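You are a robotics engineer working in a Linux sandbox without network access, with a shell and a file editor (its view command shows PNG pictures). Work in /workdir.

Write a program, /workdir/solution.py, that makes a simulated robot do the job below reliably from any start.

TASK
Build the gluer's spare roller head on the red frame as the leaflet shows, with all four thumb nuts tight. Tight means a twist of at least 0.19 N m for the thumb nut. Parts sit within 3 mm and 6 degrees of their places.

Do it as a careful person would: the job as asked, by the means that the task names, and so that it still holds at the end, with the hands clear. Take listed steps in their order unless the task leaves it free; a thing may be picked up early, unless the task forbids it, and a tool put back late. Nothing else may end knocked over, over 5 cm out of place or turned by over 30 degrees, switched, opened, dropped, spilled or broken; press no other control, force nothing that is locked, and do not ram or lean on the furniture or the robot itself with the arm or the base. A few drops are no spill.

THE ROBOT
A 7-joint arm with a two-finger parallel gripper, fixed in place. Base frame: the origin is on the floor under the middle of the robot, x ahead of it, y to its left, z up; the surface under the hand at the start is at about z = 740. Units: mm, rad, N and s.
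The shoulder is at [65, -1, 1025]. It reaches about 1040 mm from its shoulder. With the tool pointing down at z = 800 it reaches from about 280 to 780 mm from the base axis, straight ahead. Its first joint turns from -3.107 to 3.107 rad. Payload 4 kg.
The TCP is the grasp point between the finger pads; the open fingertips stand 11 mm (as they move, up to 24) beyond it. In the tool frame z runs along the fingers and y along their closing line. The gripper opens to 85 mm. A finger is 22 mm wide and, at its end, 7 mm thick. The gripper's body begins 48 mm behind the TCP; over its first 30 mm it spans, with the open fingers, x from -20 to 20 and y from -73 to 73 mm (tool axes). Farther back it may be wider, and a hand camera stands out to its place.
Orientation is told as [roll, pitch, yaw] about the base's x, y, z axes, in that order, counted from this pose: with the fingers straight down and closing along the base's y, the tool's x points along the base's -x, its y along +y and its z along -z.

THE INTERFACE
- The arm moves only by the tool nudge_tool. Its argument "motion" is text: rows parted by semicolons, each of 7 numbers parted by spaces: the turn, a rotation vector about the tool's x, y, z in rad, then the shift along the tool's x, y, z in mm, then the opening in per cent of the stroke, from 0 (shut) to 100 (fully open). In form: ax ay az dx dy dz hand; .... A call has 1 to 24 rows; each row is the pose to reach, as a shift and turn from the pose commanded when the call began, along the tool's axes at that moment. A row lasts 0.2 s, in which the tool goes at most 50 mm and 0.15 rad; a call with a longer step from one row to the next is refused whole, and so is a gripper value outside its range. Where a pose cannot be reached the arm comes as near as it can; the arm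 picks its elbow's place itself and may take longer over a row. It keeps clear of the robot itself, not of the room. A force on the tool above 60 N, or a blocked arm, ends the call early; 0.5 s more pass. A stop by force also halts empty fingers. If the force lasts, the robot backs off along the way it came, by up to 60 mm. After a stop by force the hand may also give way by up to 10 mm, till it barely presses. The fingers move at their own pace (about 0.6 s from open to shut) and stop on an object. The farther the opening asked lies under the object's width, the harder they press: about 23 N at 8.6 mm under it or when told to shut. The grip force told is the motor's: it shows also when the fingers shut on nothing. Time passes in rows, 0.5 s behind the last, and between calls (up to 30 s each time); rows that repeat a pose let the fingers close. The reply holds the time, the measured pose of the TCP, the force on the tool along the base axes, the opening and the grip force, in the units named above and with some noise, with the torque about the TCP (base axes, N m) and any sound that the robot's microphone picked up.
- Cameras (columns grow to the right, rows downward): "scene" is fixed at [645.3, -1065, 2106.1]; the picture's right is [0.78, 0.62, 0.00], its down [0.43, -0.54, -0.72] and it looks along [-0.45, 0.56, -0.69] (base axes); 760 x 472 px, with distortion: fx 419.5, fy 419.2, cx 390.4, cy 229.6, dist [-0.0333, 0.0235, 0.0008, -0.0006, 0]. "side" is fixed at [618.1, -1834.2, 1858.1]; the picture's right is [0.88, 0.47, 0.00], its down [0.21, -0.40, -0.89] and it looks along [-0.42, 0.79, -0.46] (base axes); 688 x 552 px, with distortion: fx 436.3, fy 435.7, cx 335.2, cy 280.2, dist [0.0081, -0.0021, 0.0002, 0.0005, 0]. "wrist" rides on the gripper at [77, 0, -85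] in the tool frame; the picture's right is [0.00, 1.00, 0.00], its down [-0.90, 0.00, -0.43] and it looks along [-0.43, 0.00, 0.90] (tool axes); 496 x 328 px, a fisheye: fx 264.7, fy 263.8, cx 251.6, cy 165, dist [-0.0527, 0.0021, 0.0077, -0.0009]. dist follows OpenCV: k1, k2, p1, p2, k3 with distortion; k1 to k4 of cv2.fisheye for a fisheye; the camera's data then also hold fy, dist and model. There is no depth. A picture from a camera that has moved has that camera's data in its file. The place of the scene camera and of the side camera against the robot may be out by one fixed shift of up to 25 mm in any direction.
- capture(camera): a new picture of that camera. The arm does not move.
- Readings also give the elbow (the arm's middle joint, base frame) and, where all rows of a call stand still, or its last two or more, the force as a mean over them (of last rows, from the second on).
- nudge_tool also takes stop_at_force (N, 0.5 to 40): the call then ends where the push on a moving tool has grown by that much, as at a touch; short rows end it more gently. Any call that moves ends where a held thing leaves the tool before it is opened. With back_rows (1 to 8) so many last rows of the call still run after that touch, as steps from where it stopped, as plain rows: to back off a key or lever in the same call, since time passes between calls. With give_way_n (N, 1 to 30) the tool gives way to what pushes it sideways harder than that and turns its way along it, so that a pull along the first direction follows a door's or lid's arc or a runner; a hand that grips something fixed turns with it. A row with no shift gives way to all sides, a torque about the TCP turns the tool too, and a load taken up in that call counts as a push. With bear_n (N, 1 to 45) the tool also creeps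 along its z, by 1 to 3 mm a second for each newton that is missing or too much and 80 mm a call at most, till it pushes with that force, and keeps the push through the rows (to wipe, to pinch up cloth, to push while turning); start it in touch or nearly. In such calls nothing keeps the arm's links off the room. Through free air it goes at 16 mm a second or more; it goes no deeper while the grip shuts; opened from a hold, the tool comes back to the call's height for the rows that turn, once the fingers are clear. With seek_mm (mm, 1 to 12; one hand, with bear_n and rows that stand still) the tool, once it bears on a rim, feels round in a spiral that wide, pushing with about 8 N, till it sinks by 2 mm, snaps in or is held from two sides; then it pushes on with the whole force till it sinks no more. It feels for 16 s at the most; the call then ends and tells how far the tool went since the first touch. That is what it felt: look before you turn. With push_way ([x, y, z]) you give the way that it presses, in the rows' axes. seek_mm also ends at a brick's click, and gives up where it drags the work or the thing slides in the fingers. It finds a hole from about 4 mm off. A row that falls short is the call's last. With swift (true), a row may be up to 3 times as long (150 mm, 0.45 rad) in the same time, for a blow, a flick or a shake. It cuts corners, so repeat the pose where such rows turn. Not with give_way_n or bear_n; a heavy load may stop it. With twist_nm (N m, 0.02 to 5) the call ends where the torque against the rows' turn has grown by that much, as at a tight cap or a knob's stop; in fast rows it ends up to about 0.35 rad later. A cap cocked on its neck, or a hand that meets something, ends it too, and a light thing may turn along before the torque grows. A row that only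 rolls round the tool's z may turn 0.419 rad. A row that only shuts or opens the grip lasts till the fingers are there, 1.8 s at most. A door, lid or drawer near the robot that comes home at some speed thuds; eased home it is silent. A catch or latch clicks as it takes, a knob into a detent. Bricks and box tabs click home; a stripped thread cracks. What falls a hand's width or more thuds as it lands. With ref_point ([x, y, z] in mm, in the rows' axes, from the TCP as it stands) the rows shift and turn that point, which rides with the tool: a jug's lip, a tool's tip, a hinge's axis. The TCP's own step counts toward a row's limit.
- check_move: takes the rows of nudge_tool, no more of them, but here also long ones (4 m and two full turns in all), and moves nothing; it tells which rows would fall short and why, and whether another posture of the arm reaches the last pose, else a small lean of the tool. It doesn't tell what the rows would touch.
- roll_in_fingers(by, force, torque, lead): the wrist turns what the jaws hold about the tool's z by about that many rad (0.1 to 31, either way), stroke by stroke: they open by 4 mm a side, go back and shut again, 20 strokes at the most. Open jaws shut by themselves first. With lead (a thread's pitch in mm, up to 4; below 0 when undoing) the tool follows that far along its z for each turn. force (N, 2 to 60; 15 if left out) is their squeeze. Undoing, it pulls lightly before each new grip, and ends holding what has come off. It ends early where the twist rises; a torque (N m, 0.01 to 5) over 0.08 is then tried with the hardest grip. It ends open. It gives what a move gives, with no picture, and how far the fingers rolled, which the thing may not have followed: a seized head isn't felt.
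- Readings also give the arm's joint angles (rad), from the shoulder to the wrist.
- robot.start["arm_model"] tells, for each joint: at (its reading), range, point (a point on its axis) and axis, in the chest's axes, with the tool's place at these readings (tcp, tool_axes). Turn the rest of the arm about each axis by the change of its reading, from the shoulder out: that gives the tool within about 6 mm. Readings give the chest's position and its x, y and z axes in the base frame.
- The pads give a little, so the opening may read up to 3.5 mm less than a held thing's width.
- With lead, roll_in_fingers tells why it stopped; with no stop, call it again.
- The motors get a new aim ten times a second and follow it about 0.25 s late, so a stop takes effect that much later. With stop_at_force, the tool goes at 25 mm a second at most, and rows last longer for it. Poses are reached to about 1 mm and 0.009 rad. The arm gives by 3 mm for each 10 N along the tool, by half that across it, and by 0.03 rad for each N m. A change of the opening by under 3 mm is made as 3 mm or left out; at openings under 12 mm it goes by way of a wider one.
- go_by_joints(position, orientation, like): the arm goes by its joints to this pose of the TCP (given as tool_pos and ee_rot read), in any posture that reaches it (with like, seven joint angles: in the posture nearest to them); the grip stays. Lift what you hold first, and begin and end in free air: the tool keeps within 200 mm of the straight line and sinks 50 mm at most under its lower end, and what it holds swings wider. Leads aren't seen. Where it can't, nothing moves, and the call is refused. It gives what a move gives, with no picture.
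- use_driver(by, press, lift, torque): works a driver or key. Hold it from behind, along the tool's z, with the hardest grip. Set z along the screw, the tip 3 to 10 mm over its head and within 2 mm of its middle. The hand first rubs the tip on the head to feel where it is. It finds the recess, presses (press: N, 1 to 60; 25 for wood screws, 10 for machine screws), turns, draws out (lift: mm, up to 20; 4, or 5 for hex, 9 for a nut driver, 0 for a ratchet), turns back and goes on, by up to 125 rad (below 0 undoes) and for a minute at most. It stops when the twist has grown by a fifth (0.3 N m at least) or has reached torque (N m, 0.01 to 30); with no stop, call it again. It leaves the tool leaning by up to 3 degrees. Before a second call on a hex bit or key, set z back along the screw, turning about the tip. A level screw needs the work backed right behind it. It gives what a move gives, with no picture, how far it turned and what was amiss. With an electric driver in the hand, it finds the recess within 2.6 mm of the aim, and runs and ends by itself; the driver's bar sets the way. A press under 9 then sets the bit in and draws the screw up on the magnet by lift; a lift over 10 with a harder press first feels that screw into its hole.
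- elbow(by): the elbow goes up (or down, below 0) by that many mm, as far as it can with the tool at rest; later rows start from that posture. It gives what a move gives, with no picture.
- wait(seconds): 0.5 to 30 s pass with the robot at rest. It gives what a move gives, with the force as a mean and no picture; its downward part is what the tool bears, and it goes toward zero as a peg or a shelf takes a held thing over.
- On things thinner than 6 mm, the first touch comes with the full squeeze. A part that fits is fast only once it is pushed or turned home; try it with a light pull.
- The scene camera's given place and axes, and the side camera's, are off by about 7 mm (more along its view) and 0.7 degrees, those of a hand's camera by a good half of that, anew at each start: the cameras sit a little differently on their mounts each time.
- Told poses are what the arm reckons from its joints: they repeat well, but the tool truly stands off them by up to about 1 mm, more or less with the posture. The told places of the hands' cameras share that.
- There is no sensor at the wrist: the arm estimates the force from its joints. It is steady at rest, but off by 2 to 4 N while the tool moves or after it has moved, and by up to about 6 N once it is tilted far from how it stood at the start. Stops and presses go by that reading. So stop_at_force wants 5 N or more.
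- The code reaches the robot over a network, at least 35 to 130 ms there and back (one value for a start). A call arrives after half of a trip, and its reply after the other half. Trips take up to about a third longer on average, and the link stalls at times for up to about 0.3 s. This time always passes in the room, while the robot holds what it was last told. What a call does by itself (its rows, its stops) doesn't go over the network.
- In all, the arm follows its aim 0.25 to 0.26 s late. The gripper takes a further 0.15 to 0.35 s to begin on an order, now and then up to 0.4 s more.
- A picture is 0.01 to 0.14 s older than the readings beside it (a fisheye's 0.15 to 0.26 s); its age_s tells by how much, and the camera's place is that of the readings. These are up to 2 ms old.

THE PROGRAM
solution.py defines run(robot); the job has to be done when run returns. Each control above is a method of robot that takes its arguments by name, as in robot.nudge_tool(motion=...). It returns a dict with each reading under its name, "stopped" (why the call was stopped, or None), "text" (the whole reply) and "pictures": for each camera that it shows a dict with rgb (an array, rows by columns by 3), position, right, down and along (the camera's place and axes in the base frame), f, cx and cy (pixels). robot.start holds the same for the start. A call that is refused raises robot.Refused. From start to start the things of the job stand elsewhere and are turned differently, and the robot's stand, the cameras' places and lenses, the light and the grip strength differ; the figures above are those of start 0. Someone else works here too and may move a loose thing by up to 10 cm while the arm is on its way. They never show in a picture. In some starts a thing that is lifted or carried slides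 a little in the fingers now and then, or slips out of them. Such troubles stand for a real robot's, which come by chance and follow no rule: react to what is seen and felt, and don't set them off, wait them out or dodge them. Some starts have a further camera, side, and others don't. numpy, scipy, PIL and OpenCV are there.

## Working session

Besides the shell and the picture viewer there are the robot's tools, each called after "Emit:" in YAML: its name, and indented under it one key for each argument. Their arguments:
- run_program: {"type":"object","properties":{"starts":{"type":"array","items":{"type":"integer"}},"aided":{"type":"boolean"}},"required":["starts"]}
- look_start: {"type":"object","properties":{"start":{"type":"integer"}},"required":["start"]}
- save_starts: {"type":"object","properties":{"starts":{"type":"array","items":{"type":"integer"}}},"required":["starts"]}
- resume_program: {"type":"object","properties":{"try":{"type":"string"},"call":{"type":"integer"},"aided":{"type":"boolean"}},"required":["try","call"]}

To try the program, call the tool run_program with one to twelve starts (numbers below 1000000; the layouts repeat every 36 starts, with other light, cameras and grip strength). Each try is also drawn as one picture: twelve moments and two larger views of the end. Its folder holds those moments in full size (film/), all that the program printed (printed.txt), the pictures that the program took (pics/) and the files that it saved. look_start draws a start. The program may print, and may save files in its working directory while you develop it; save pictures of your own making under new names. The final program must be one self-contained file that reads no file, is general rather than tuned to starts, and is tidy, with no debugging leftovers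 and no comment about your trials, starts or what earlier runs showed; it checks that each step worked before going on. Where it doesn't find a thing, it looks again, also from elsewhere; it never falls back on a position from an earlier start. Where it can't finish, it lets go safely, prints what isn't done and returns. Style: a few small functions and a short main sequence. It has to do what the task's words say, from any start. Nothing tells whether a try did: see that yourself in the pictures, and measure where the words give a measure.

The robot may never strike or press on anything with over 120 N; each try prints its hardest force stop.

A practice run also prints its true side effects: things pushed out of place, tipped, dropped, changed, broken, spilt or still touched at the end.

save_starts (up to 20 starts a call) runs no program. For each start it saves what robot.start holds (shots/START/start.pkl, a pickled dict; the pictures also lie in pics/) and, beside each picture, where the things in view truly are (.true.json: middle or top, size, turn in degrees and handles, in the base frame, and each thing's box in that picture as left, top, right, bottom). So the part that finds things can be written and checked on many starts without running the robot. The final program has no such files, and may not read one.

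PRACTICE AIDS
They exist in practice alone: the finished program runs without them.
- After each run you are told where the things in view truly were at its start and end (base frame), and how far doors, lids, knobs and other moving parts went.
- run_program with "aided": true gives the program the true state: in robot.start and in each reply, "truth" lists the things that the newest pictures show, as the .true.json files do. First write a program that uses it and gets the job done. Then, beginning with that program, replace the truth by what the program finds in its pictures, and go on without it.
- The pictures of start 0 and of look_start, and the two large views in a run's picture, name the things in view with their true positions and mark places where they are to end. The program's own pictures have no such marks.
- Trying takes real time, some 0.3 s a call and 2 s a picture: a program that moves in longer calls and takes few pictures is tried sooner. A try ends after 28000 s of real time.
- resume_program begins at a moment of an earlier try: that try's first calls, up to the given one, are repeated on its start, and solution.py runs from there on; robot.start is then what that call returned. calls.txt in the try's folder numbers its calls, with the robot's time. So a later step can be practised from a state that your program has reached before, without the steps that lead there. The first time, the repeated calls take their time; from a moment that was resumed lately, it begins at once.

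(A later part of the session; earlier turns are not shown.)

```bash
cd /workdir && cat src/2_vision.py
```

```text
# ---------------------------------------------------------------- pictures

CAMERA = pose((77, 0, -85), (0, -0.446, 0)) @ pose(turn=Z * np.pi / 2)
FREE = np.array([30, 30, 30, 1, 1, 1])  # how loosely a fit is tied to the pose it starts from
LEVEL = np.array([30, 30, 30, 1e-4, 1e-4, 1])
STANDING = np.array([30, 30, 0.15, 1e-4, 1e-4, 1])


def to_hsv(rgb):
    hsv = cv2.cvtColor(rgb.astype(np.float32) / 255, cv2.COLOR_RGB2HSV)
    hsv[..., 0] = (hsv[..., 0] + 60) % 360 - 60
    return hsv


def within(hsv, ranges):
    return ((hsv >= ranges[::2]) & (hsv <= ranges[1::2])).all(-1)


def white_balance(picture):
    """The gains that give the boards their usual colour."""
    wood = picture['rgb'][within(to_hsv(picture['rgb']), (27, 42, 0.3, 0.6, 0.42, 1))]
    return np.array([190, 150, 100]) / np.median(wood, 0) if len(wood) > 2000 else np.ones(3)


def balanced_hsv(image, gains):
    """Hue, saturation and brightness, with a clipped red restored and glare set apart."""
    rgb = image * gains
    rgb[..., 0] = np.maximum(rgb[..., 0], (image[..., 0] > 248) * 1.27 * rgb[..., 1])
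    hsv = to_hsv(rgb)
    hsv[image[..., 1] > 243] = (60, 0, 5)
    return hsv


def edge_maps(image):
    """How much of an edge lies at or next to each pixel, for eight directions."""
    image = cv2.GaussianBlur(image, (0, 0), 0.7)
    du, dv = (cv2.Sobel(image, cv2.CV_32F, *order) / 8 for order in ((1, 0), (0, 1)))
    uu, uv, vv = (du * du).sum(2), (du * dv).sum(2), (dv * dv).sum(2)
    maps = (((uu - vv) * np.cos(a) + 2 * uv * np.sin(a)) / (uu + vv + 50) for a in around(8))
    return np.uint8([255 * cv2.GaussianBlur(m.clip(0).astype(np.float32) ** 2, (0, 0), 1) for m in maps])


class View:
    """A picture of the hand camera, whose error of mounting is `mount`."""

    def __init__(self, picture, width, gains, mount):
        self.lens, self.fingers = picture, fingers(round(width))
        told = pose(picture['position'])
        told[:3, :3] = Rotation.from_matrix(np.array([picture[k] for k in ('right', 'down', 'along')]).T).as_matrix()
        self.tool = told @ inv(CAMERA)
        self.remount(mount)
        self.image = cv2.GaussianBlur(picture['rgb'].astype(np.float32), (0, 0), 0.5)
        hsv = balanced_hsv(cv2.GaussianBlur(self.image, (0, 0), 0.6), gains)
        self.colours = np.uint16(sum(within(hsv, ranges) << bit for bit, ranges in enumerate(COLOURS.values())))
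        self.edges = edge_maps(self.image)
        rows, columns = self.image.shape[:2]
        self.field = cv2.circle(np.zeros((rows, columns), np.uint8), (columns // 2, rows // 2), 262, 1, -1)
        self.field[:4] = self.field[-4:] = self.field[:, :4] = self.field[:, -4:] = 0

    def remount(self, mount):
        self.camera = self.tool @ CAMERA @ mount
        self.eye = self.camera[:3, 3]

    def mask(self, colours):
        return np.float32(self.colours & sum(1 << list(COLOURS).index(colour) for colour in colours) > 0)

    def project(self, points):
        local, lens = (points - self.eye) @ self.camera[:3, :3], self.lens
        off = np.hypot(local[..., 0], local[..., 1]) + 1e-9
        theta = np.minimum(np.arctan2(off, local[..., 2]), 1.4)
        (k1, k2, k3, k4), t = lens['dist'][:4], theta * theta
        scale = theta * (1 + t * (k1 + t * (k2 + t * (k3 + t * k4)))) / off
        return local[..., :2] * scale[..., None] * (lens['f'], lens['fy']) + (lens['cx'], lens['cy'])

    def in_the_way(self, place, radius, others=()):
        """Those of the fingers and the other things that may hide something near a place."""
        sight, found = place - self.eye, []
        for shape, T in [(self.fingers, self.tool), *others]:
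            offset = apply(T, shape.middle) - self.eye
            along = np.clip(offset @ sight / (sight @ sight), 0, 1)
            if norm(offset - along * sight) < norm(shape.size) / 2 + along * radius:
                found.append((shape, inv(T)))
        return found

    def sees(self, points, others=()):
        seen = lookup(self.field, self.project(points)) > 0
        if seen.any():
            for shape, back in self.in_the_way(points.mean(0), norm(np.ptp(points, axis=0)), others):
                seen[seen] = ~shape.hides(apply(back, self.eye), apply(back, points[seen]), 0)
        return seen

    def outline(self, shape, T, most=3000):
        """The edge points that face the camera: place, pixel, normal, pixels per mm of shift, length in pixels."""
        points, tangents, step = shape.outline((self.eye - T[:3, 3]) @ T[:3, :3], most)
        points = apply(T, points)
        uv = self.project(points[:, None] + 0.1 * np.eye(4, 3))
        slope = (uv[:, :3] - uv[:, 3:]) * 10
        along = np.einsum('ni,nij->nj', tangents @ T[:3, :3].T, slope)
        length = np.hypot(*along.T) + 1e-9
        return points, uv[:, 3], along[:, ::-1] * [-1, 1] / length[:, None], slope, length * step

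    def visible(self, shape, T, others):
        outline = self.outline(shape, T)
        seen = self.sees(outline[0], others)
        return [column[seen] for column in outline]

    def nearest_edges(self, uv, normal, reach):
        """How far along each normal the nearest edge lies, and how clear it is (0 to 1)."""
        steps = np.arange(-round(2 * reach) - 2, round(2 * reach) + 3) / 2
        line = uv[:, None] + steps[:, None] * normal[:, None]
        left, middle, right = (sample(self.image, line + k * (normal[:, None, ::-1] * [1, -1])) for k in (-1, 0, 1))
        profile = (left + middle + right) / 3
        rise = norm(profile[:, 2:] - profile[:, :-2], axis=2)
        a, b, c, steps = rise[:, :-2], rise[:, 1:-1], rise[:, 2:], steps[2:-2]
        peaks = ((b >= a) & (b > c)) * b / (b + 12) * np.exp(-1.4 * (steps / reach) ** 2)
        rows, best = np.arange(len(uv)), peaks.argmax(1)
        a, b, c = a[rows, best], b[rows, best], c[rows, best]
        offset = steps[best] + 0.25 * ((a - c) / np.minimum(a - 2 * b + c, -1e-6)).clip(-1, 1)
        slant = norm(left - right, axis=2)[rows, best + 2] / 2
        contrast = (profile[rows, best + 2].max(1) / 12).clip(4, 12)
        return offset, (peaks[rows, best] > 0) * ((b - 2 - 1.5 * slant) / contrast).clip(0, 1)

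    def covered(self, things):
        """The pixels that things (shape, pose) take up."""
        mask = np.zeros(self.image.shape[:2], np.uint8)
        for shape, T in things:
            for piece in shape.pieces:
                corners = (self.project(apply(T, piece)) * 8).astype(np.int32)
                cv2.fillConvexPoly(mask, cv2.convexHull(corners), 1, shift=3)
        return mask

    def clear_of(self, things):
        """The pixels that show neither the fingers nor the things."""
        return np.float32(self.field > cv2.dilate(self.covered([(self.fingers, self.tool), *things]), disc(2)))


def disc(radius):
    return cv2.getStructuringElement(cv2.MORPH_ELLIPSE, (2 * radius + 1,) * 2)


def lookup(image, uv):
    u, v = (uv + 0.5).astype(int).T
    return image[v.clip(0, image.shape[0] - 1), u.clip(0, image.shape[1] - 1)]


def sample(image, uv):
    uv = uv.astype(np.float32)
    return cv2.remap(image, uv[..., 0], uv[..., 1], cv2.INTER_LINEAR, borderMode=cv2.BORDER_REPLICATE)


def edge_terms(view, shape, T, others, reach):
    """Edge points, their pixels per mm across the edge, their misses in pixels and their weights."""
    points, uv, normal, slope, length = view.visible(shape, T, others)
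    if not len(points):
        return points, points, length, length
    miss, clear = view.nearest_edges(uv, normal, reach)
    return points, np.einsum('nij,nj->ni', slope, normal), miss, clear * np.minimum(length / 2, 1)


def solve(rows, miss, weight, reach, offset, spread):
    """The robust least-squares step, for unknowns that stand `offset` from where they are expected."""
    step, tie = np.zeros(len(spread)), 1 / np.asarray(spread, float) ** 2
    for _ in range(5):
        w = weight / (1 + ((miss - rows @ step) / (0.3 * reach)) ** 2) ** 1.5
        step = np.linalg.solve(rows.T @ (rows * w[:, None]) + np.diag(tie), rows.T @ (w * miss) - tie * offset)
    return step


def motion_rows(points, across, T):
    return np.c_[across, np.cross(points - T[:3, 3], across)].reshape(-1, 2, 3) @ T[:3, :3]


def fit(shape, T, views, spread=FREE, others=(), reaches=(4, 3, 2.5, 2, 1.5, 1.5), axes=np.eye(4), prior=None):
    """Moves a shape until its edges lie on those in the views; `spread` counts along `axes`."""
    start = put_at(axes, apply(T if prior is None else prior, shape.middle))
    held = inv(start) @ (T if prior is None else prior)
    anchor = T @ inv(held)
    for reach in reaches:
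        terms = [edge_terms(view, shape, anchor @ held, others, reach) for view in views]
        points, across, miss, weight = (np.concatenate(part) for part in zip(*terms))
        moved = inv(start) @ anchor
        step = solve(motion_rows(points, across, anchor).reshape(-1, 6), miss, weight, reach,
                     np.r_[moved[:3, 3], turn_of(moved)], spread)
        anchor = anchor @ pose(step[:3], step[3:])
    return anchor @ held


def calibrate(frame, views):
    """Fits the frame's pose and the camera's error of mounting together."""
    mount = np.eye(4)
    for reach in (10, 8, 6, 5, 4, 3, 2.5, 2, 1.5, 1.5):
        rows, misses, weights = [], [], []
        for view in views:
            view.remount(mount)
            points, across, miss, weight = edge_terms(view, FRAME.shape, frame, (), reach)
            rows.append(np.c_[motion_rows(points, across, frame), -motion_rows(points, across, view.camera)])
            misses.append(miss)
            weights.append(weight)
        rows = np.vstack(rows)
        step = solve(np.c_[rows[:, :, :3].reshape(-1, 6), rows[:, :, 3:].reshape(-1, 6)], np.concatenate(misses),
                     np.concatenate(weights), reach, 0, [9, 9, 1e-3, 1e-5, 1e-5, 0.1, 5, 5, 5, 0.02, 0.02, 0.02])
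        frame, mount = frame @ pose(step[:3], step[3:6]), mount @ pose(step[6:9], step[9:])
    for view in views:
        view.remount(mount)
    return frame, mount


@dataclass(eq=False)
class Sighting:
    """A pose for a part, and how well the pictures bear it out."""
    pose: np.ndarray
    edges: float    # the share of its visible edges that were found
    fill: float     # the share of its area that has its colour
    length: float   # the visible edges, in pixels
    spill: float    # the area around it that has its colour, as a share of its own
    bare: float     # the share of its area that looks like the bench

    @property
    def worth(self):
        """For choosing between poses of one part."""
        return self.length * (self.edges - 0.25 - 0.5 * self.spill - 0.5 * self.bare)

    @property
    def merit(self):
        """For telling whether the part is there at all."""
        return (self.edges + 0.3 * min(self.fill, 0.5) - 0.5 * self.spill - 0.05) * self.length / (self.length + 30)


def judge(kind, T, views, others=()):
    found, length, area, filled, spilt, bare = 0, 1e-9, 1e-9, 0, 0, 0
    for view in views:
        _, uv, normal, _, lengths = view.visible(kind.shape, T, others)
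        if len(uv):
            miss, clear = view.nearest_edges(uv, normal, 1.5)
            found, length = found + lengths @ (clear * np.exp(-(miss / 0.9) ** 2)), length + lengths.sum()
            body, clear, colour = view.covered([(kind.shape, T)]), view.clear_of(others), view.mask(kind.colours)
            area, filled = area + (body * clear).sum(), filled + (body * clear * colour).sum()
            spilt += ((cv2.dilate(body, disc(5)) - body) * clear * colour).sum()
            bare += (body * clear * (1 - colour) * view.mask(('mat', 'wood'))).sum()
    return Sighting(T, found / length, filled / area, length, spilt / area, bare / area)


def best_of(kind, poses, views, others=()):
    return max((judge(kind, T, views, others) for T in poses), key=lambda sighting: sighting.worth)


def level_if_likely(kind, sighting, views, others):
    """Most things lie level, so a level pose wins unless it fits clearly worse."""
    level = judge(kind, fit(kind.shape, levelled(sighting.pose, kind.shape.middle), views, LEVEL, others), views, others)
    return level if level.edges > sighting.edges - 0.06 else sighting


def search(kind, views, poses, shifts, others=(), keep=6):
    """The most promising of the poses, each moved by the best of the shifts."""
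    shape, moves = kind.shape, np.float32(np.c_[shifts, np.ones(len(shifts))])
    inner = shape.skin[np.arange(60) * 7919 % len(shape.skin)] * 0.85 + shape.middle * 0.15
    scores, counts = np.zeros((len(poses), len(shifts))), np.full(len(poses), 30.0)
    for view in views:
        clear, centre = view.clear_of(()), apply(poses[0], shape.middle)
        clear *= 1 - view.covered([(s, T) for s, T in others if norm(apply(T, s.middle) - view.eye) < norm(centre - view.eye)])
        maps = np.concatenate([view.edges, 128 * view.mask(kind.colours)[None]]) * (clear / 255)
        for i, T in enumerate(poses):
            _, uv, normal, slope, _ = view.outline(shape, T, 200)
            fill = view.project(apply(T, inner[:len(uv) // 2]))
            layers = np.r_[np.round(np.arctan2(normal[:, 1], normal[:, 0]) * 8 / np.pi) % 8, np.full(len(fill), 8)]
            terms = np.float32(np.concatenate([np.r_[slope, slope[:len(fill)]], np.r_[uv, fill][:, None] + 0.5], 1))
            u, v = (np.int32(moves @ terms[..., k].T) for k in (0, 1))
            scores[i] += maps.take(u + v * clear.shape[1] + np.int32(layers * clear.size), mode='clip').sum(1)
            counts[i] += 0.3 * len(uv) + 0.7 * lookup(clear, uv).sum()
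    order = np.argsort(-scores.max(1) / counts)[:keep]
    return [pose(shifts[scores[i].argmax()]) @ poses[i] for i in order]


@lru_cache
def ways_to_lie(kind, tipped):
    """Poses on the plane z = 0, about the z axis: upright and a little tilted, or tipped over."""
    shape, ways = kind.shape, {}
    tilts = (0.3, np.pi / 2, np.pi) if tipped else (0, 0.14)
    if not kind.large:
        tilts = (0.85, np.pi / 2, 2.3, 2.8, np.pi) if tipped else (0, 0.35)
    spread, lopsided = np.cov(shape.edges.T), shape.edges.mean(0) + shape.skin.mean(0) - 2 * shape.middle
    for tilt, side, yaw in product(tilts, around(4), around(60 if kind.large else 20)):
        T = pose(turn=Z * yaw) @ pose(turn=Y * tilt) @ pose(turn=Z * side) @ pose(-shape.middle)
        look = np.r_[(T[:3, :3] @ spread @ T[:3, :3].T).ravel(), T[:3, :3] @ lopsided * 10]
        ways.setdefault(tuple(np.round(look + 0.123)), pose(-Z * apply(T, shape.edges)[:, 2].min()) @ T)
    return list(ways.values())


def candidates(kind, place, views, others, tipped, keep=6):
    """Fitted poses for a part of this kind that lies about this place."""
    span = np.arange(-6, 7) * 3 if kind.large else np.arange(-4, 5) * 2.5
    aloft = place[2] - kind.shape.size[2] / 2 > BOARD + 10
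    poses = [pose((*place[:2], place[2] - apply(T, kind.shape.middle)[2] - 5 if aloft else TABLE)) @ T
             for T in ways_to_lie(kind, tipped)]
    shifts = lattice(span, span, (0, 9, 18) if kind.large else (0, 4.5, 9))
    return [fit(kind.shape, T, views, others=others) for T in search(kind, views, poses, shifts, others, keep)]


def neighbours(kind, T, views, others):
    """Fitted poses that are easily taken for this one."""
    middle = pose(kind.shape.middle)
    moves = [pose(axis * by) for axis, by in product((X, Y, Z), (-10, -5, 5, 10))]
    moves += [middle @ pose(turn=axis * by) @ inv(middle) for axis, by in product((X, Y, Z), (-1.57, -0.4, 0.4, 1.57, 3.14))]
    return [fit(kind.shape, T @ move, views, others=others, reaches=(6, 4, 3, 2.5, 2, 1.5, 1.5)) for move in moves]
```

```bash
cd /workdir && cat src/3_bench.py src/5_look.py
```

```text
# ---------------------------------------------------------------- the bench

CELL, EXTENT = 3, 1440  # the grid of the overhead maps
REST = 32               # how high the rests on the boards can hold a thing


@dataclass(eq=False)
class Part:
    kind: Kind
    pose: np.ndarray
    seat: tuple = None  # set once it is built in

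    @property
    def middle(self):
        return apply(self.pose, self.kind.shape.middle)


def standing(T):
    """The nearest pose that stands on the bench."""
    return pose((*T[:2, 3], TABLE), Z * turn_of(T)[2])


def blobs(mask, least):
    """The outlines of the patches in a map that are larger than `least` square mm."""
    outlines = cv2.findContours(mask.astype(np.uint8), cv2.RETR_EXTERNAL, cv2.CHAIN_APPROX_SIMPLE)[0]
    return [outline for outline in outlines if cv2.contourArea(outline) * CELL ** 2 > least]


def opened(mask, radius):
    return cv2.morphologyEx(mask.astype(np.uint8), cv2.MORPH_OPEN, disc(round(radius / CELL)))


def filled(like, outlines):
    mask = np.zeros(like.shape, np.uint8)
    for outline in outlines:
        cv2.fillConvexPoly(mask, np.int32(np.round(outline)), 1)
    return mask


class Bench:
    """What is known of the bench: the frame, the parts and the height of what they lie on."""

    def __init__(self, centre):
        self.corner = np.round(centre[:2]) - EXTENT // 2
        steps = np.arange(EXTENT // CELL) * CELL + CELL // 2
        self.cells = np.dstack([*np.meshgrid(self.corner[0] + steps, self.corner[1] + steps), np.zeros((len(steps),) * 2)])
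        self.frame, self.parts = None, []
        self.mistaken, self.failed = [], []  # parts that proved not to be there, tool poses that gave no grip
        self.area = np.ones(self.cells.shape[:2], np.uint8)  # where parts can lie
        self.ground = self.area * TABLE
        self.bare, self.boards = self.area < 0, []

    def things(self, but=None, near=None):
        """Shapes and poses of the frame and the parts (near a place)."""
        return [(FRAME.shape, self.frame)] * (self.frame is not None) + [
            (part.kind.shape, part.pose) for part in self.parts
            if part is not but and (near is None or norm(part.middle - near) < 60 + part.kind.shape.size.max() / 2)]

    def loose(self):
        return [(part.kind.shape, part.pose) for part in self.parts if part.seat is None]

    def shift_frame(self, frame):
        """Takes a new pose for the frame, and with it for the parts that are built in."""
        for part in self.parts:
            if part.seat is not None:
                part.pose = frame @ inv(self.frame) @ part.pose
        self.frame = frame

    def follow_frame(self, views):
        """Finds the frame anew, if need be some way from its last pose; tells whether the views show it."""
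        last, others, span = standing(self.frame), self.things()[1:], np.arange(-12, 13) * 2
        best = best_of(FRAME, [fit(FRAME.shape, last, views, STANDING, others)], views, others)
        for far in (0, 100):
            if best.edges < 0.45:
                places, turns = lattice(*[np.arange(-far, far + 1, 50)] * 2, (0,)), np.arange(-10, 11) * 0.03
                poses = [pose(place) @ last @ pose(turn=Z * turn) for place, turn in product(places, turns)]
                fits = [fit(FRAME.shape, T, views, STANDING, others, (8, 6, 4, 3, 2, 1.5, 1.5))
                        for T in search(FRAME, views, poses, lattice(span, span, (0,)), others)]
                best = best_of(FRAME, [best.pose, *fits], views, others)
        if DEBUG: DEBUG('frame', self, best, views)
        if best.edges > 0.35:
            self.shift_frame(best.pose)
        return best.edges > 0.35

    def overhead(self, views, colours, height, things):
        """For each cell at this height, the share of the views that show these colours there."""
        hits, seen = 0, 0.02
        for view in views:
            uv = view.project(self.cells + Z * height)
            weight = sample(view.clear_of(things), uv) * (200 / norm(self.cells + Z * height - view.eye, axis=2)) ** 2
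            behind = view.eye + (self.cells + Z * height - view.eye) * (view.eye[2] - TABLE) / (view.eye[2] - height)
            weight *= sample(self.area, (behind[..., :2] - self.corner) / CELL)
            hits, seen = hits + weight * sample(view.mask(colours), uv), seen + weight
        return np.float32(hits / seen)

    def chart(self, views):
        """Maps the mat, the boards and tall things like the leaflet."""
        self.area[:] = 1
        mat = self.overhead(views, ('mat',), TABLE, self.things())
        wood = self.overhead(views, ('wood',), BOARD, self.things())
        top = filled(mat, [cv2.convexHull(np.vstack(blobs(opened(mat > 0.5, 6), 5000)))])
        outlines = [cv2.boxPoints(cv2.minAreaRect(b)) for b in blobs(opened(wood > 0.5, 9) * top, 30000)]
        boards = filled(mat, outlines)
        self.boards = [np.c_[(outline + 0.5) * CELL + self.corner, np.full(4, BOARD)] for outline in outlines]
        strange = (cv2.blur(mat + wood, (5, 5)) < 0.3) * top * (1 - boards) * (1 - self.footprint(self.things(), 30))
        tall = filled(mat, [cv2.convexHull(b) for b in blobs(opened(strange, 45), 0)])
        tall |= cv2.dilate(tall, disc(24 // CELL)) * strange
        self.area = cv2.erode(top * (1 - tall), disc(2)) * (norm(self.cells[..., :2] - SHOULDER[:2], axis=2) < 990)
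        self.ground = np.where(boards, BOARD, TABLE) + np.minimum(270, 2.5 * CELL * cv2.distanceTransform(tall, cv2.DIST_L2, 3))
        self.bare = np.where(boards, wood, mat) * self.area > 0.6

    def footprint(self, things, margin):
        outlines = [cv2.convexHull(np.float32((apply(T, shape.edges)[:, :2] - self.corner) / CELL)) for shape, T in things]
        return cv2.dilate(filled(self.area, outlines), disc(margin // CELL))

    def hints(self, kind, views, levels):
        """The places on these levels with the most of a kind's colour that nothing known explains."""
        size, frame = np.sort(kind.shape.size), self.footprint(self.things()[:1], 15)
        alike = [(part.kind.shape, part.pose) for part in self.parts if {*part.kind.colours} & {*kind.colours}]
        blur, shares = 0.28 * np.sqrt(size[1] * size[2]) / CELL, []
        for level in levels:
            share = self.overhead(views, kind.colours, level + 0.6 * kind.shape.size[2], alike if len(levels) > 1 else self.things())
            share = cv2.GaussianBlur(share, (0, 0), blur) - cv2.GaussianBlur(share, (0, 0), 2 * blur)
            shares.append(share * (self.area if level < BOARD + REST else frame))
        shares = np.array(shares)
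        peaks = np.argwhere((shares == maximum_filter(shares, (5, 7, 7))) & (shares > 0.04))
        peaks = peaks[np.argsort(-shares[tuple(peaks.T)])[:self.missing(kind) + 5 + len(levels) // 2]]
        return [self.cells[row, column] + Z * (levels[level] + kind.shape.size[2] / 2) for level, row, column in peaks]

    def missing(self, kind):
        return len(kind.seats) - sum(part.kind is kind for part in self.parts)

    def nearest(self, views, place):
        """The four nearest views in which the frame and the fingers leave a place in sight."""
        views = [view for view in views if view.sees(place[None], self.things()[:1])[0]]
        return sorted(views, key=lambda view: norm(view.eye - place))[:4]

    def forget(self, views):
        """Drops the loose parts whose places the views show to be empty."""
        for part in [part for part in self.parts if part.seat is None]:
            near, others = self.nearest(views, part.middle), self.things(part, part.middle)
            if len(near) > 1:
                seen = judge(part.kind, fit(part.kind.shape, part.pose, near, others=others), near, others)
                if seen.length > 100 and seen.edges < 0.25:
                    self.parts.remove(part)

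    def discover(self, views, levels=(BOARD,)):
        """Adds the missing parts that the views show: first the plain cases, then tipped and doubtful ones."""
        kinds = sorted(LEAFLET, key=lambda kind: -kind.shape.size.max())
        for tipped, kind in product((False, True), kinds):
            sightings = []
            for place in self.hints(kind, views, levels) if views and self.missing(kind) else ():
                near, others = self.nearest(views, place), self.things(near=place)
                if len(near) > 1:
                    sightings += [self.likeliest(kind, candidates(kind, place, near, others, way), near, others)
                                  for way in {False, tipped}]
            sightings.sort(key=lambda sighting: -sighting.merit)
            if DEBUG: DEBUG('discover', kind, tipped, sightings)
            for sighting in sightings:
                part = Part(kind, sighting.pose)
                doubt = sum(old.kind is kind and norm(old.middle - part.middle) < 15 for old in self.mistaken)
                if self.missing(kind) and sighting.merit > (0.38 if tipped else 0.55) + 0.1 * doubt and self.has_room_for(part):
                    self.parts.append(part)

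    def likeliest(self, kind, poses, views, others):
        """The pose that the views bear out best, unless it lies sunk into the bench or floats over it."""
        floor = cv2.erode(np.float32(self.ground).clip(0, BOARD), disc(3))

        def worth(sighting):
            edges = apply(sighting.pose, kind.shape.edges)
            sunk = (lookup(floor, (edges[:, :2] - self.corner) / CELL) - edges[:, 2]).max()
            afloat = 0 if (abs(apply(inv(self.frame), edges.mean(0))[:2]) < (125, 90)).all() else -sunk - REST
            doubt = np.clip(max(sunk - 2, afloat), 0, 10) + (sighting.pose[2, 2] < -0.5)
            return sighting.worth - 0.025 * doubt * sighting.length
        return max((judge(kind, T, views, others) for T in poses), key=worth)

    def pinpoint(self, part, views):
        """Finds a part's pose anew from near views, and tells its merit."""
        kind, others = part.kind, self.things(part, part.middle)
        for _ in range(3):
            before = part.pose
            poses = [fit(kind.shape, before, views, others=others), *neighbours(kind, before, views, others)]
            poses += [T for way in (False, True) for T in candidates(kind, part.middle, views, others, way, 10)]
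            best = self.likeliest(kind, poses, views, others)
            part.pose = best.pose
            if best.edges < judge(kind, poses[0], views, others).edges + 0.02:
                break
        part.pose = level_if_likely(kind, best, views, others).pose
        return best.merit

    def has_room_for(self, part):
        skin = apply(part.pose, part.kind.shape.skin[::11])
        return all(shape.contains(apply(inv(T), skin), 1).mean() < 0.12 for shape, T in self.things(part, part.middle))
DEBUG = None


# ---------------------------------------------------------------- looking

VARIETY = np.random.default_rng(0)  # so that a second look is not the same as the first


def vantages(bench, target, distance, slant, count, others, taken):
    """Tool poses from which the camera sees a point past the others, from different sides, about `slant` off the vertical."""
    relief, azimuth = Relief(bench, 15), np.arctan2(*(target - SHOULDER)[1::-1])
    sides = around(8) + VARIETY.uniform(-0.4, 0.4)
    leans = [(0, 0)] + [(r * np.cos(a), r * np.sin(a)) for r in (0.22, 0.45, 0.7, 0.95) for a in sides]
    sight = apply(CAMERA, (0, -0.1, 1)) - CAMERA[:3, 3]
    options = list(product(leans, np.linspace(-2.6, 2.6, 9), (1, 1.25, 1.6)))
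    tools = np.array([pose(target) @ orientation(azimuth, lean, twist) @ pose(-CAMERA[:3, 3] - sight * distance * more)
                      for lean, twist, more in options])
    lines = tools[:, :3, :3] @ sight / norm(sight)
    costs = 0.4 * strain(tools) + abs(np.arccos(-lines[:, 2]) - slant) + [more for _, _, more in options]
    costs[posture(tools)[0] > LONGEST - 8] = np.inf
    chosen, used = [], [(target - view.eye) / norm(target - view.eye) for view in taken]
    while len(chosen) < count:
        apart = np.arccos((lines @ np.reshape(used, (-1, 3)).T).clip(-1, 1)).min(1, initial=0.75)
        best = np.argmin(costs - 1.6 * apart)
        if costs[best] == np.inf:
            break
        costs[best], eye = np.inf, apply(tools[best], CAMERA[:3, 3])
        spot = target + lattice((-8, 8), (-8, 8), (4,))
        if (relief.gap(apply(tools[best], gripper(OPEN).skin)) > 12
                and not any(shape.hides(apply(inv(T), eye), apply(inv(T), spot)).sum() > 1 for shape, T in others)):
            chosen.append(tools[best])
            used.append(lines[best])
    return chosen


def look_at(arm, bench, target, distance, slant, count, part=None, taken=()):
    """Views of a place; if it is that of a part, from where nothing hides it."""
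    tools = vantages(bench, target, distance, slant, count, bench.things(part, target), taken) if part else []
    tools += vantages(bench, target, distance, slant, count - len(tools), (), taken) if len(tools) < 2 else []
    if not tools and count > 1:
        raise Trouble('there is no place to look from')
    views, relief = [], Relief(bench, 25)
    while tools:
        nearest = np.argmin([abs(bearings(tool)[5] - bearings(arm.tool)[5]) for tool in tools])
        arm.travel(tools.pop(nearest), relief)
        views.append(arm.photograph())
    return views


def overview(arm, azimuth):
    """A picture from high over the bench."""
    bench = Bench(arm.tool[:3, 3])
    bench.ground += 230
    arm.travel(tool_at(azimuth, 330, 1075, 0, -0.45, 0), Relief(bench, 1))
    return arm.photograph()


def spot_frame(bench, views):
    """The frame's pose where the views show the most red, or None."""
    red = cv2.GaussianBlur(bench.overhead(views, FRAME.colours, TABLE + 15, ()), (0, 0), 45 / CELL)
    if red.max() < 0.5:
        return None
    place = bench.cells.reshape(-1, 3)[red.argmax()] + Z * TABLE
    span = np.arange(-14, 15) * 3
    poses = search(FRAME, views, [pose(place, Z * yaw) for yaw in around(72)], lattice(span, span, (0,)), keep=4)
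    best = best_of(FRAME, [fit(FRAME.shape, T, views, LEVEL, reaches=(6, 5, 4, 3)) for T in poses], views)
    return standing(best.pose) if best.fill > 0.7 else None


def tour(arm, bench, spread=0.7):
    """Views of the boards, aimed this share of the way from their middles to their corners."""
    boards = sorted(bench.boards, key=lambda corners: norm(corners.mean(0) - arm.tool[:3, 3]))
    targets = [spread * corner + (1 - spread) * corners.mean(0) for corners in boards for corner in corners]
    return [view for target in targets for view in look_at(arm, bench, target, 290, 0.1, 1)]


def look_at_frame(arm, bench):
    return look_at(arm, bench, bench.frame[:3, 3] + Z * 60, 260, 0.3, 4)


def survey(arm):
    """Finds the frame, calibrates the camera on it, charts the bench and finds the parts."""
    views, start = [], bearings(arm.tool)[0]
    for azimuth in sorted(np.arange(-5, 6) * 0.4, key=lambda a: abs(a - 0.5 * start)):
        views = [overview(arm, azimuth), *views[:2]]
        frame = spot_frame(Bench(views[0].eye), views) if len(views) > 1 else None
        if frame is not None:
            break
    else:
        raise Trouble('the red frame is not to be seen')
    bench = Bench(frame[:3, 3])
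    bench.frame = frame
    azimuth = np.arctan2(*(frame[:3, 3] - SHOULDER)[1::-1])
    views += [overview(arm, azimuth + side) for side in (0.6, -0.6)]
    bench.chart(views)
    close = look_at_frame(arm, bench)
    bench.frame, arm.mount = calibrate(frame, views + close)
    bench.frame = best_of(FRAME, [bench.frame, bench.frame @ pose(turn=Z * np.pi)], close).pose
    views += close + tour(arm, bench)
    bench.frame, arm.mount = calibrate(bench.frame, views)
    bench.chart(views)
    bench.discover(views)
    return bench


def look_again(arm, bench, kind, place):
    """Brings the list of loose parts up to date: about a place, and farther afield while one of this kind is missing."""
    def complete(views, levels):
        bench.forget(views)
        bench.discover(views, levels)
        if DEBUG: DEBUG('again', bench, views)
        return not bench.missing(kind)
    low, high = np.arange(BOARD, 790, 7), np.arange(BOARD, 900, 7)
    views = look_at(arm, bench, np.r_[place[:2], BOARD], 280, 0.35, 3)
    if not complete(views, low):
        close = look_at_frame(arm, bench) + look_at(arm, bench, bench.frame[:3, 3] + Z * 70, 260, 0.8, 5)
        bench.follow_frame(close)
        if not complete(close, high):
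            views += close + tour(arm, bench)
            if not complete(views, low):
                complete(views + tour(arm, bench, 1.2), low)
```

```bash
cd /workdir && cat src/6_plan.py; cat dev/harness.py; cat dev/mkres.py; cat dev/stat.py; cat dev/ed.py; cat dev/v.py; cat dev/lib.py
```

```text
# ---------------------------------------------------------------- choosing grasps

APPROACH = 25  # the last stretch to a grasp runs along the fingers


@dataclass(eq=False)
class Grasp:
    tool: np.ndarray  # in the part's axes
    pinch: Pinch
    cost: float


@dataclass(eq=False)
class Hold:
    """The gripper on a part, somewhere on the bench."""
    grasp: Grasp
    pose: np.ndarray
    opening: float  # with which the fingers come and go
    cost: float

    @property
    def tool(self):
        return self.pose @ self.grasp.tool


@lru_cache
def grasps(kind):
    found, skin = [], kind.shape.skin[::1 + len(kind.shape.skin) // 2000]
    swings = np.radians(np.arange(-50, 51, 10)) if kind.large else wrap(around(24))
    for pinch in kind.pinches:
        square = pose(pinch.middle, Z * np.pi / 2 * (1 - pinch.axis)) @ DOWN
        for flip, swing, depth, shift in product((0, np.pi), swings if pinch.sense > 0 else (0,), pinch.depths, (0, 5, -5)):
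            tool = square @ pose(turn=Z * flip) @ pose(turn=Y * swing) @ pose((shift, 0, depth - fingertip(pinch.width)))
            if not gripper(round(pinch.width + 3 * pinch.sense)).contains(apply(inv(tool), skin), 0.5).any():
                cost = pinch.cost + 0.15 * pinch.depths.index(depth) + 0.06 * abs(shift) + 0.3 * abs(np.sin(2 * swing))
                found.append(Grasp(tool, pinch, cost))
    return found


@lru_cache
def aliases(kind):
    """The turns that leave a part looking the same."""
    middle, axes = pose(kind.shape.middle), np.eye(3)
    spins = [axes[0] * 0] if kind.round_about is None else around(24)[:, None] * axes[kind.round_about]
    halves = [axes[0] * 0] + [np.pi * axes[axis] for axis in kind.same_turned]
    return [middle @ pose(turn=spin) @ pose(turn=half) @ inv(middle) for spin, half in product(spins, halves)]


@lru_cache
def sweep(width, opening):
    """Points of the gripper as it comes in open and then shuts."""
    shut, wide = (np.vstack([skin[skin[:, 2] > -20], skin[::7]])
                  for skin in (gripper(round(w)).skin for w in (width, opening)))
    return np.vstack([shut, wide, wide[::3] - Z * APPROACH / 2, wide[::3] - Z * APPROACH])


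class Stance:
    """A part at one place, and how the gripper can get at it there; `poses` are its variants with their costs."""

    def __init__(self, kind, poses, reliefs, plays=(14, 7), ceiling=TABLE + 60):
        self.grasps, self.reliefs, self.plays, self.holds = grasps(kind), reliefs, plays, {}
        self.poses = np.array([T @ alias for (T, _), alias in product(poses, aliases(kind))])
        self.tools = self.poses @ np.array([grasp.tool for grasp in self.grasps])[:, None]
        self.costs = strain(self.tools) + np.repeat([cost for _, cost in poses], len(aliases(kind)))
        lifted = np.array([pose(Z * (ceiling - apply(T, kind.shape.edges)[:, 2].min())) for T in self.poses]) @ self.tools
        self.costs[np.isinf(strain(lifted) + strain(self.tools @ pose(-Z * APPROACH)))] = np.inf

    def hold(self, index):
        """The easiest hold with one of the grasps."""
        if index not in self.holds:
            grasp, costs = self.grasps[index], self.costs[index]
            best = Hold(grasp, None, OPEN, np.inf)
            for option, play in product(np.argsort(costs), self.plays):
                if costs[option] >= best.cost:
                    break
                opening = min(grasp.pinch.width + play, OPEN) if grasp.pinch.sense > 0 else grasp.pinch.width - 14
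                tool = self.tools[index, option]
                points = sweep(grasp.pinch.width, opening)
                if all(self.reliefs[0].gap(apply(tool, some)) > 1 for some in (points[::97], points)):
                    tight = sum(np.clip(3 - relief.gap(apply(tool, points)), 0, 4) for relief in self.reliefs[1:])
                    cost = costs[option] + 0.2 * self.plays.index(play) + 0.06 * tight
                    best = min(best, Hold(grasp, self.poses[option], opening, cost), key=lambda hold: hold.cost)
            self.holds[index] = best
        return self.holds[index]


def transfer(start, end, limit=np.inf):
    """The cost and the two holds of the easiest way to carry a part from one stance to another."""
    bounds = start.costs.min(1) + end.costs.min(1) + [grasp.cost for grasp in start.grasps]
    best = (limit, None, None)
    for index in np.argsort(bounds):
        if bounds[index] >= best[0]:
            break
        if end.hold(index).cost < best[0]:
            cost = start.grasps[index].cost + start.hold(index).cost + end.hold(index).cost
            best = min(best, (cost, start.hold(index), end.hold(index)), key=lambda way: way[0])
    return best


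def seated(kind, frame, seat, reliefs):
    """The stance at a seat, or as little above it as lets the gripper in."""
    rises = [THREAD] if kind is NUT else np.arange(0, kind.slide + 1, 2)
    stance = Stance(kind, [(frame @ pose(seat + Z * rise), 0.1 * rise) for rise in rises], reliefs, (8, 3.5), TABLE + STUD_TOP + 8)
    if kind is NUT:
        stance.costs[stance.tools[..., 2, 2] > -0.999] = np.inf
    return stance


def lying(part, reliefs, failed):
    """The stance where a part lies. The light comb may be pinched askew: it swings true as the fingers shut."""
    kind, flange = part.kind, pose(part.kind.pinches[0].middle)

    def askew(axis, degrees):
        return [(part.pose @ flange @ pose(turn=axis * turn) @ inv(flange), 5 * abs(turn)) for turn in np.radians(degrees)]
    stance = Stance(kind, askew(X, range(-20, 21, 5) if kind is COMB else [0]), reliefs)
    if kind is COMB and not transfer(stance, stance)[1]:
        stance = Stance(kind, askew(Z, range(-70, 71, 5)), reliefs, (70,))
        stance.costs[[grasp.pinch is not kind.pinches[0] for grasp in stance.grasps]] = np.inf
    for tool in failed:
        apart = norm((stance.tools - tool)[..., :3, 3], axis=-1) / 6 + norm(np.cross(stance.tools[..., :3, 1], tool[:3, 1]), axis=-1) * 2
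        stance.costs += np.exp(-apart)
    return stance


def resting(bench, part, tilt, away=0):
    """Poses for putting a part down on level, bare places, upright or on its side, at least `away` from where it is."""
    shape, room, poses = part.kind.shape, 0, []
    for level in (TABLE, BOARD):
        free = cv2.medianBlur(np.uint8(bench.bare), 5) * (bench.ground == level) * (1 - bench.footprint(bench.things(part), 6))
        room += CELL * cv2.distanceTransform(free, cv2.DIST_L2, 5)
    distance = norm(bench.cells - part.middle * (1, 1, 0), axis=2)
    effort = abs(norm(bench.cells[..., :2] - SHOULDER[:2], axis=2) - 540) / 8 + distance / 40
    for yaw in around(1 if part.kind.round_about == 2 and not tilt else 24 if part.kind.large else 12):
        T = pose(turn=Z * yaw) @ pose(turn=Y * tilt) @ pose(-shape.middle)
        edges = apply(T, shape.edges)
        clear = cv2.erode(room, filled(np.zeros((73, 73)), [cv2.convexHull(np.float32(edges[:, :2] / CELL + 36))]))
        score = np.where((clear > 6) & (distance >= away), clear.clip(0, 45) - effort, -np.inf)
        for _ in range(3):
            cell = np.unravel_index(score.argmax(), score.shape)
            if score[cell] > -np.inf:
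                poses.append((pose(bench.cells[cell] + Z * (bench.ground[cell] - edges[:, 2].min())) @ T, (45 - score[cell]) / 100))
                score[norm(bench.cells - bench.cells[cell], axis=2) < 80] = -np.inf
    return poses


def plan(bench, part, seat=None):
    """Two holds for carrying a part, and whether that takes it to its seat or only to a handier pose."""
    kind, reliefs = part.kind, [Relief(bench, margin, part) for margin in (0, 2, 4)]
    start = lying(part, reliefs, bench.failed)
    end = seat and seated(kind, bench.frame, seat, reliefs)
    cost, *holds = transfer(start, end) if seat else (np.inf, None, None)
    best = (cost - 2, *holds, True)
    away = 0 if seat else 150
    upright = resting(bench, part, 0, away) if best[0] > 0 else []
    for T, cost in upright:
        stop = Stance(kind, [(T, cost)], reliefs)
        best = detour(best, start, stop, transfer(stop, end or stop)[0])
    if best[1] is None and upright and not kind.large:
        righted = Stance(kind, upright, reliefs)
        for T, cost in resting(bench, part, np.pi / 2, away):
            stop = Stance(kind, [(T, cost)], reliefs)
            best = detour(best, start, stop, transfer(stop, righted)[0])
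    return best[1] and best[1:]


def detour(best, start, stop, onward):
    """The better of a plan and the way by a stop, from which it costs so much onward."""
    if onward < best[0]:
        cost, *holds = transfer(start, stop, best[0] - onward)
        if holds[0]:
            return (cost + onward, *holds, False)
    return best


# ======== development harness
import resource as _rs, pickle as _pk, time as _tm
_LOG = dict(pics=[], notes=[])
_photo = Arm.photograph
def _photograph(self):
    v = _photo(self)
    p = {k: v.lens[k] for k in v.lens if k not in ('rgb',)}
    p['png'] = cv2.imencode('.png', v.lens['rgb'])[1]; p['width'] = self.width; p['time'] = self.reply['time']
    p['tool'] = self.tool.copy(); v.index = len(_LOG['pics']); _LOG['pics'].append(p); _LOG['mount'] = self.mount; _LOG['gains'] = self.gains
    return v
Arm.photograph = _photograph
def note(*a):
    _LOG['notes'].append((len(_LOG['pics']),) + a)
def say(*a):
    with open('log.txt', 'a') as f: print('p%d' % len(_LOG['pics']), *a, file=f)
def _d(A, B, k=None):
    D = inv(A) @ B; m = k.shape.middle if k else np.zeros(3)
    return np.round(np.r_[apply(D, m) - m, np.degrees(turn_of(D))], 1)
def _desc(h):
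    g = h.grasp.tool
    return f"w{h.grasp.pinch.width:.0f} o{h.opening:.0f} lean{np.degrees(angle(h.tool[:3,2],-Z)):.0f} c{h.cost:.1f}"
def DEBUG(tag, *a):
    if tag == 'discover': return
    if tag == 'reckon': return note(tag, a)
    if tag == 'inspect':
        p, m, V = a; note(tag, p.kind.name, p.pose.copy(), [v.index for v in V])
        return say('==', p.kind.name, np.round(p.middle), 'tilt %.0f merit %.2f' % (np.degrees(angle(p.pose[:3, 2], Z)), m), 't', _LOG['pics'][-1]['time'])
    if tag == 'plan':
        p, s, e, final = a
        return say(tag, _desc(s), '>', _desc(e), 'at', np.round(e.pose[:3, 3]), 'tip', np.round(apply(s.grasp.tool, (0, 0, fingertip(s.grasp.pinch.width)))), final)
    if tag == 'ready':
        p, v = a; return note(tag, p.kind.name, p.pose.copy(), [v.index])
    if tag == 'hand':
        p, v, held, st, sl = a; note(tag, p.kind.name, p.pose.copy(), [v.index]); note('held', v.index, held.copy())
        c = apply(held, p.kind.shape.middle)
        def d(s):
            D = inv(v.tool) @ s.pose @ inv(held); return str(np.round(np.r_[apply(D, c) - c, np.degrees(turn_of(D))], 1)) + ' e%.2f' % s.edges
        return say(tag, d(st), *(['SLID', d(sl)] if p.pose is sl.pose else []))
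    if tag == 'frame':
        b, s, V = a; note(tag, 'frame', s.pose.copy(), [v.index for v in V])
        return say(tag, _d(b.frame, s.pose)[[0, 1, 2, 5]], 'e%.2f l%.0f' % (s.edges, s.length))
    if tag == 'found':
        p, s, V = a; note('check', p.kind.name, p.pose.copy(), [v.index for v in V]); _LOG['seen'] = s; return
    if tag == 'check':
        b, p, shift, tilt = a; s = _LOG.pop('seen', None)
        if norm(shift) > 30: return
        return say(tag, 'shift %.1f tilt %.1f' % (norm(shift), np.degrees(tilt)), np.round(shift @ b.frame[:3, :3], 1), 'e%.2f l%.0f' % ((s.edges, s.length) if s else (1, 0)))
    if tag == 'built':
        note('state', state(a[0])); return save()
    if tag in ('state', 'again'):
        note('state', state(a[0])); note('maps', a[0].corner, np.uint8(a[0].ground - 740), a[0].bare, a[0].area, a[0].boards, [v.index for v in a[1]] if len(a) > 1 else None)
        return say(tag, 'missing', [k.name for k in LEAFLET if a[0].missing(k)], _rs.getrusage(0).ru_maxrss // 1024, 'MB', round(_tm.process_time()), 'cpu')
    if tag == 'TROUBLE': print('p%d' % len(_LOG['pics']), a[0][:60])
    say(tag, *[np.round(x, 2) if isinstance(x, (float, np.ndarray)) else ' / '.join(l for l in x.split('\n') if not l.startswith(('time', 'ee_rot', 'joint', 'elbow', 'chest'))) if isinstance(x, str) else x for x in a])
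def save():
    _pk.dump(_LOG, open('log.pkl', 'wb'))
def state(bench):
    return bench.frame.copy(), [(p.kind.name, p.pose.copy(), p.seat) for p in bench.parts]
np.set_printoptions(suppress=True, linewidth=200)
_run = run
def run(robot):
    try: _run(robot)
    finally: save(); say('end', _rs.getrusage(0).ru_maxrss // 1024, 'MB', round(_tm.process_time()), 'cpu')
# mkres.py RUN PIC [extra.py] : writes dev/rs.py, which restores the state noted at picture count PIC; prints the call to resume at
from t11 import *
import base64,zlib
run,pic=sys.argv[1],int(sys.argv[2]); L=Log(run)
st=[n for n in L.notes if n[1]=='state' and n[0]<=pic][-1]; m=[n for n in L.notes if n[1]=='maps' and n[0]<=pic][-1]
home=[n for n in L.notes if n[1]=='state'][0][2][0]
blob=base64.b64encode(zlib.compress(pickle.dumps((st[2],m[2:7],L.d['mount'],L.d['gains'],home)))).decode()
open('dev/rs.py','w').write(f'''
import base64 as _b64, zlib as _zl
def survey(arm):
    st, m, arm.mount, arm.gains, home = _pk.loads(_zl.decompress(_b64.b64decode("{blob}")))
    K = {{k.name: k for k in LEAFLET}}; B = Bench(m[0] + EXTENT // 2); B.frame = st[0]
    B.parts = [Part(K[n], T, seat) for n, T, seat in st[1]]
    B.ground, B.bare, B.area, B.boards = m[1] + 740., m[2], m[3], m[4]; B.home = home
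    return B
'''+(open(f'dev/{sys.argv[3]}.py').read() if len(sys.argv)>3 else ''))
caps=[l.split()[0] for l in open(f'runs/{run}/calls.txt') if 'capture' in l]
print('state of picture',st[0],'call',caps[st[0]-1])
import sys,glob,re,numpy as np,collections
H=collections.defaultdict(list); LW=collections.defaultdict(list); C=collections.defaultdict(list); SK=collections.defaultdict(list)
def nums(s): return [float(x) for x in re.findall(r'-?\d+\.?\d*',s)]
for f in sorted(sum((glob.glob(f'/workdir/runs/{a}_*/log.txt') for a in sys.argv[1:]),[])):
    st=f.split('start')[1].split('/')[0]
    for l in open(f):
        w=l.split()
        if w[1]=='==': kind=l.split('== ')[1].split(' [')[0]
        if w[1]=='plan': pin=w[2]; first=True; firstlow=True
        if w[1]=='hand' and first: first=False; H[kind,pin].append(nums(l.split('[')[1].split(']')[0])+[float(l.split(' e')[1].split()[0]),'SLID' in l])
        if w[1]=='lowered' and firstlow: firstlow=False; LW[kind].append(f'{float(w[3])-float(w[2]):.0f}' if float(w[2])>2.5 else '.')
        if w[1]=="probe": SK[kind].append(st)
        if w[1]=='check': C[kind].append(nums(l.split('[')[1].split(']')[0])+[float(w[5]),float(l.split(' e')[1].split()[0])])
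np.set_printoptions(precision=1,suppress=True,linewidth=200,floatmode='fixed')
for k,v in H.items(): v=np.array(v); print(f'{k[0][:12]:12} {k[1]:4} n{len(v):2}',np.median(v[:,:6],0),'sd',v[:,:6].std(0),f'e{v[:,6].mean():.2f} min{v[:,6].min():.2f} slid{v[:,7].sum():.0f}')
for k,v in LW.items(): print(f'{k[:12]:12}',' '.join(v),'|',dict(collections.Counter(SK[k])))
for k,v in C.items(): v=np.array(v); print(f'{k[:12]:12} n{len(v):2}',np.median(v[:,:4],0),'max',abs(v[:,:4]).max(0),f'emin{v[:,4].min():.2f}')
def sub(f, *pairs):
    f='/workdir/src/'+f; s=open(f).read()
    for a,b in zip(pairs[::2],pairs[1::2]):
        assert s.count(a)==1,(f,a,s.count(a))
        s=s.replace(a,b)
    open(f,'w').write(s)
# v.py RUN scale cols idx...  : draws the noted poses on the given pictures
from lib import *
L=Log(sys.argv[1]); sc=float(sys.argv[2]); S=[]
for a in sys.argv[4:]:
    i=int(a.rstrip('cr')); v=L.view(i); th={}
    for n in L.notes:
        if len(n)==5 and i in n[4]: th[n[2]]=((KINDS.get(n[2]) or FRAME).shape,n[3])
    th=list(th.values())
    if 'r' in a: im=cv2.resize(v.lens['rgb'][:,:,::-1],None,fx=sc,fy=sc,interpolation=cv2.INTER_CUBIC)
    elif 'c' in a: im=draw(v,th,sc*2.4,68,th[:1] if len(th)>1 else ())
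    else: im=draw(v,th[:1],sc)
    S.append(cv2.putText(np.ascontiguousarray(im),str(i),(4,14),0,.5,(255,255,255),1))
cv2.imwrite('pics/a.png',sheet(S,int(sys.argv[3])))
import os
os.environ['OMP_NUM_THREADS']=os.environ['OPENBLAS_NUM_THREADS']='1'
import glob,pickle,time,os,sys
sys.path.insert(0,'/workdir/dev')
for f in sorted(glob.glob('/workdir/src/[1-9]*.py')): exec(compile(open(f).read(),f,'exec'))
from show import sheet
def draw(v,things,sc=1.,box=None,others=()):
    im=np.ascontiguousarray(v.lens['rgb'][:,:,::-1]); x0=y0=0
    U=[v.visible(s,T,others)[1] for s,T in things]
    if box:
        c=v.project(apply(things[0][1],things[0][0].middle)); x0,y0=np.clip(c-box,0,[496-2*box,328-2*box]).astype(int); im=im[y0:y0+2*box,x0:x0+2*box]
    im=cv2.resize(im,None,fx=sc,fy=sc,interpolation=cv2.INTER_CUBIC)
    for uv in U:
        for q in ((uv-[x0,y0]+.5)*sc-.5): cv2.circle(im,tuple(int(x) for x in q*8),5 if sc<2 else 7,(255,255,0),-1,cv2.LINE_AA,3)
    return im
def survey_views(s,mount=np.eye(4)):
    A=pickle.load(open(f'/workdir/runs/007_start{s}/views.pkl','rb')); g=white_balance(A[0])
    return A,[View(p,p['width'],g,mount) for p in A[:13]]
STARTS=(0,1,3,4,5,11,12,14,15,16,17,19)
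KINDS={k.name:k for k in LEAFLET}
class Log:
    def __init__(s,run):
        s.d=pickle.load(open(glob.glob(f'/workdir/runs/{run}/log.pkl')[0],'rb')); s.notes=s.d['notes']; s.c={}
    def view(s,i):
        if i not in s.c:
            p=dict(s.d['pics'][i]); p['rgb']=cv2.imdecode(p['png'],1); s.c[i]=View(p,p['width'],s.d['gains'],s.d['mount']); s.c[i].index=i
        return s.c[i]
    def bench(s,st):
        B=Bench(st[0][:3,3]); B.frame=st[0]; B.parts=[Part(KINDS[n],T,seat) for n,T,seat in st[1]]; return B
```

Emit:
resume_program:
  try: "021_start5"
  call: 53

```text
start 5: the program crashed; ended at 2681 s after 1449 calls; force stops 0; side effects: none; picture: runs/026_start5/film.png
truly, at the start (base frame, mm): roller frame middle [420.0, 381.0, 823.0], turned -134.0 degrees; glue trough middle [812.0, 194.0, 762.0], turned -45.0 degrees; short bearing block middle [294.0, 480.0, 760.0], turned -111.0 degrees; tall bearing block middle [130.0, 590.0, 773.0], turned -72.0 degrees; keeper block middle [164.0, 449.0, 758.0], turned 148.0 degrees; green buffer middle [227.0, 493.0, 758.0], turned 41.0 degrees; bridge bar middle [108.0, 549.0, 763.0], turned 46.0 degrees; short bearing block middle [575.0, 186.0, 760.0], turned -45.0 degrees; tall bearing block middle [581.0, 71.0, 773.0], turned 173.0 degrees; keeper block middle [637.0, 6.0, 759.0], turned -140.0 degrees; green buffer middle [595.0, 141.0, 758.0], turned 69.0 degrees; bridge bar middle [527.0, 138.0, 763.0], turned 45.0 degrees; ribbed glue roller middle [278.0, 594.0, 775.0], turned -44.0 degrees; chrome roller middle [698.0, 182.0, 775.0], turned -45.0 degrees; brass feed plate middle [333.0, 710.0, 760.0], turned -42.0 degrees; stripper comb middle [753.0, 354.0, 753.0],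 turned -94.0 degrees
truly, at the end (base frame, mm): roller frame middle [420.0, 381.0, 823.0], turned -134.0 degrees; glue trough middle [422.0, 381.0, 773.0], turned -135.0 degrees; short bearing block middle [294.0, 480.0, 760.0], turned -111.0 degrees; tall bearing block middle [130.0, 590.0, 773.0], turned -72.0 degrees; keeper block middle [164.0, 449.0, 758.0], turned 148.0 degrees; green buffer middle [227.0, 493.0, 758.0], turned 41.0 degrees; bridge bar middle [108.0, 549.0, 763.0], turned 46.0 degrees; short bearing block middle [575.0, 186.0, 760.0], turned -45.0 degrees; tall bearing block middle [581.0, 71.0, 773.0], turned 173.0 degrees; keeper block middle [637.0, 6.0, 759.0], turned -140.0 degrees; green buffer middle [595.0, 141.0, 758.0], turned 69.0 degrees; bridge bar middle [527.0, 138.0, 763.0], turned 45.0 degrees; ribbed glue roller middle [278.0, 594.0, 775.0], turned -44.0 degrees; chrome roller middle [698.0, 182.0, 775.0], turned -45.0 degrees; brass feed plate middle [333.0, 710.0, 760.0], turned -42.0 degrees; stripper comb middle [753.0, 354.0, 753.0], turned -94.0 degrees
Traceback (most recent call last):
  File "solution.py", line 1796, in run
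    Grip.lower=_lower; build_in(arm,bench,TROUGH,seat); part=[p for p in bench.parts if p.kind is TROUGH][0]
                       ~~~~~~~~^^^^^^^^^^^^^^^^^^^^^^^
  File "solution.py", line 1617, in build_in
    raise Trouble(trouble)
<run_path>.Trouble: no glue trough is to be seen
```

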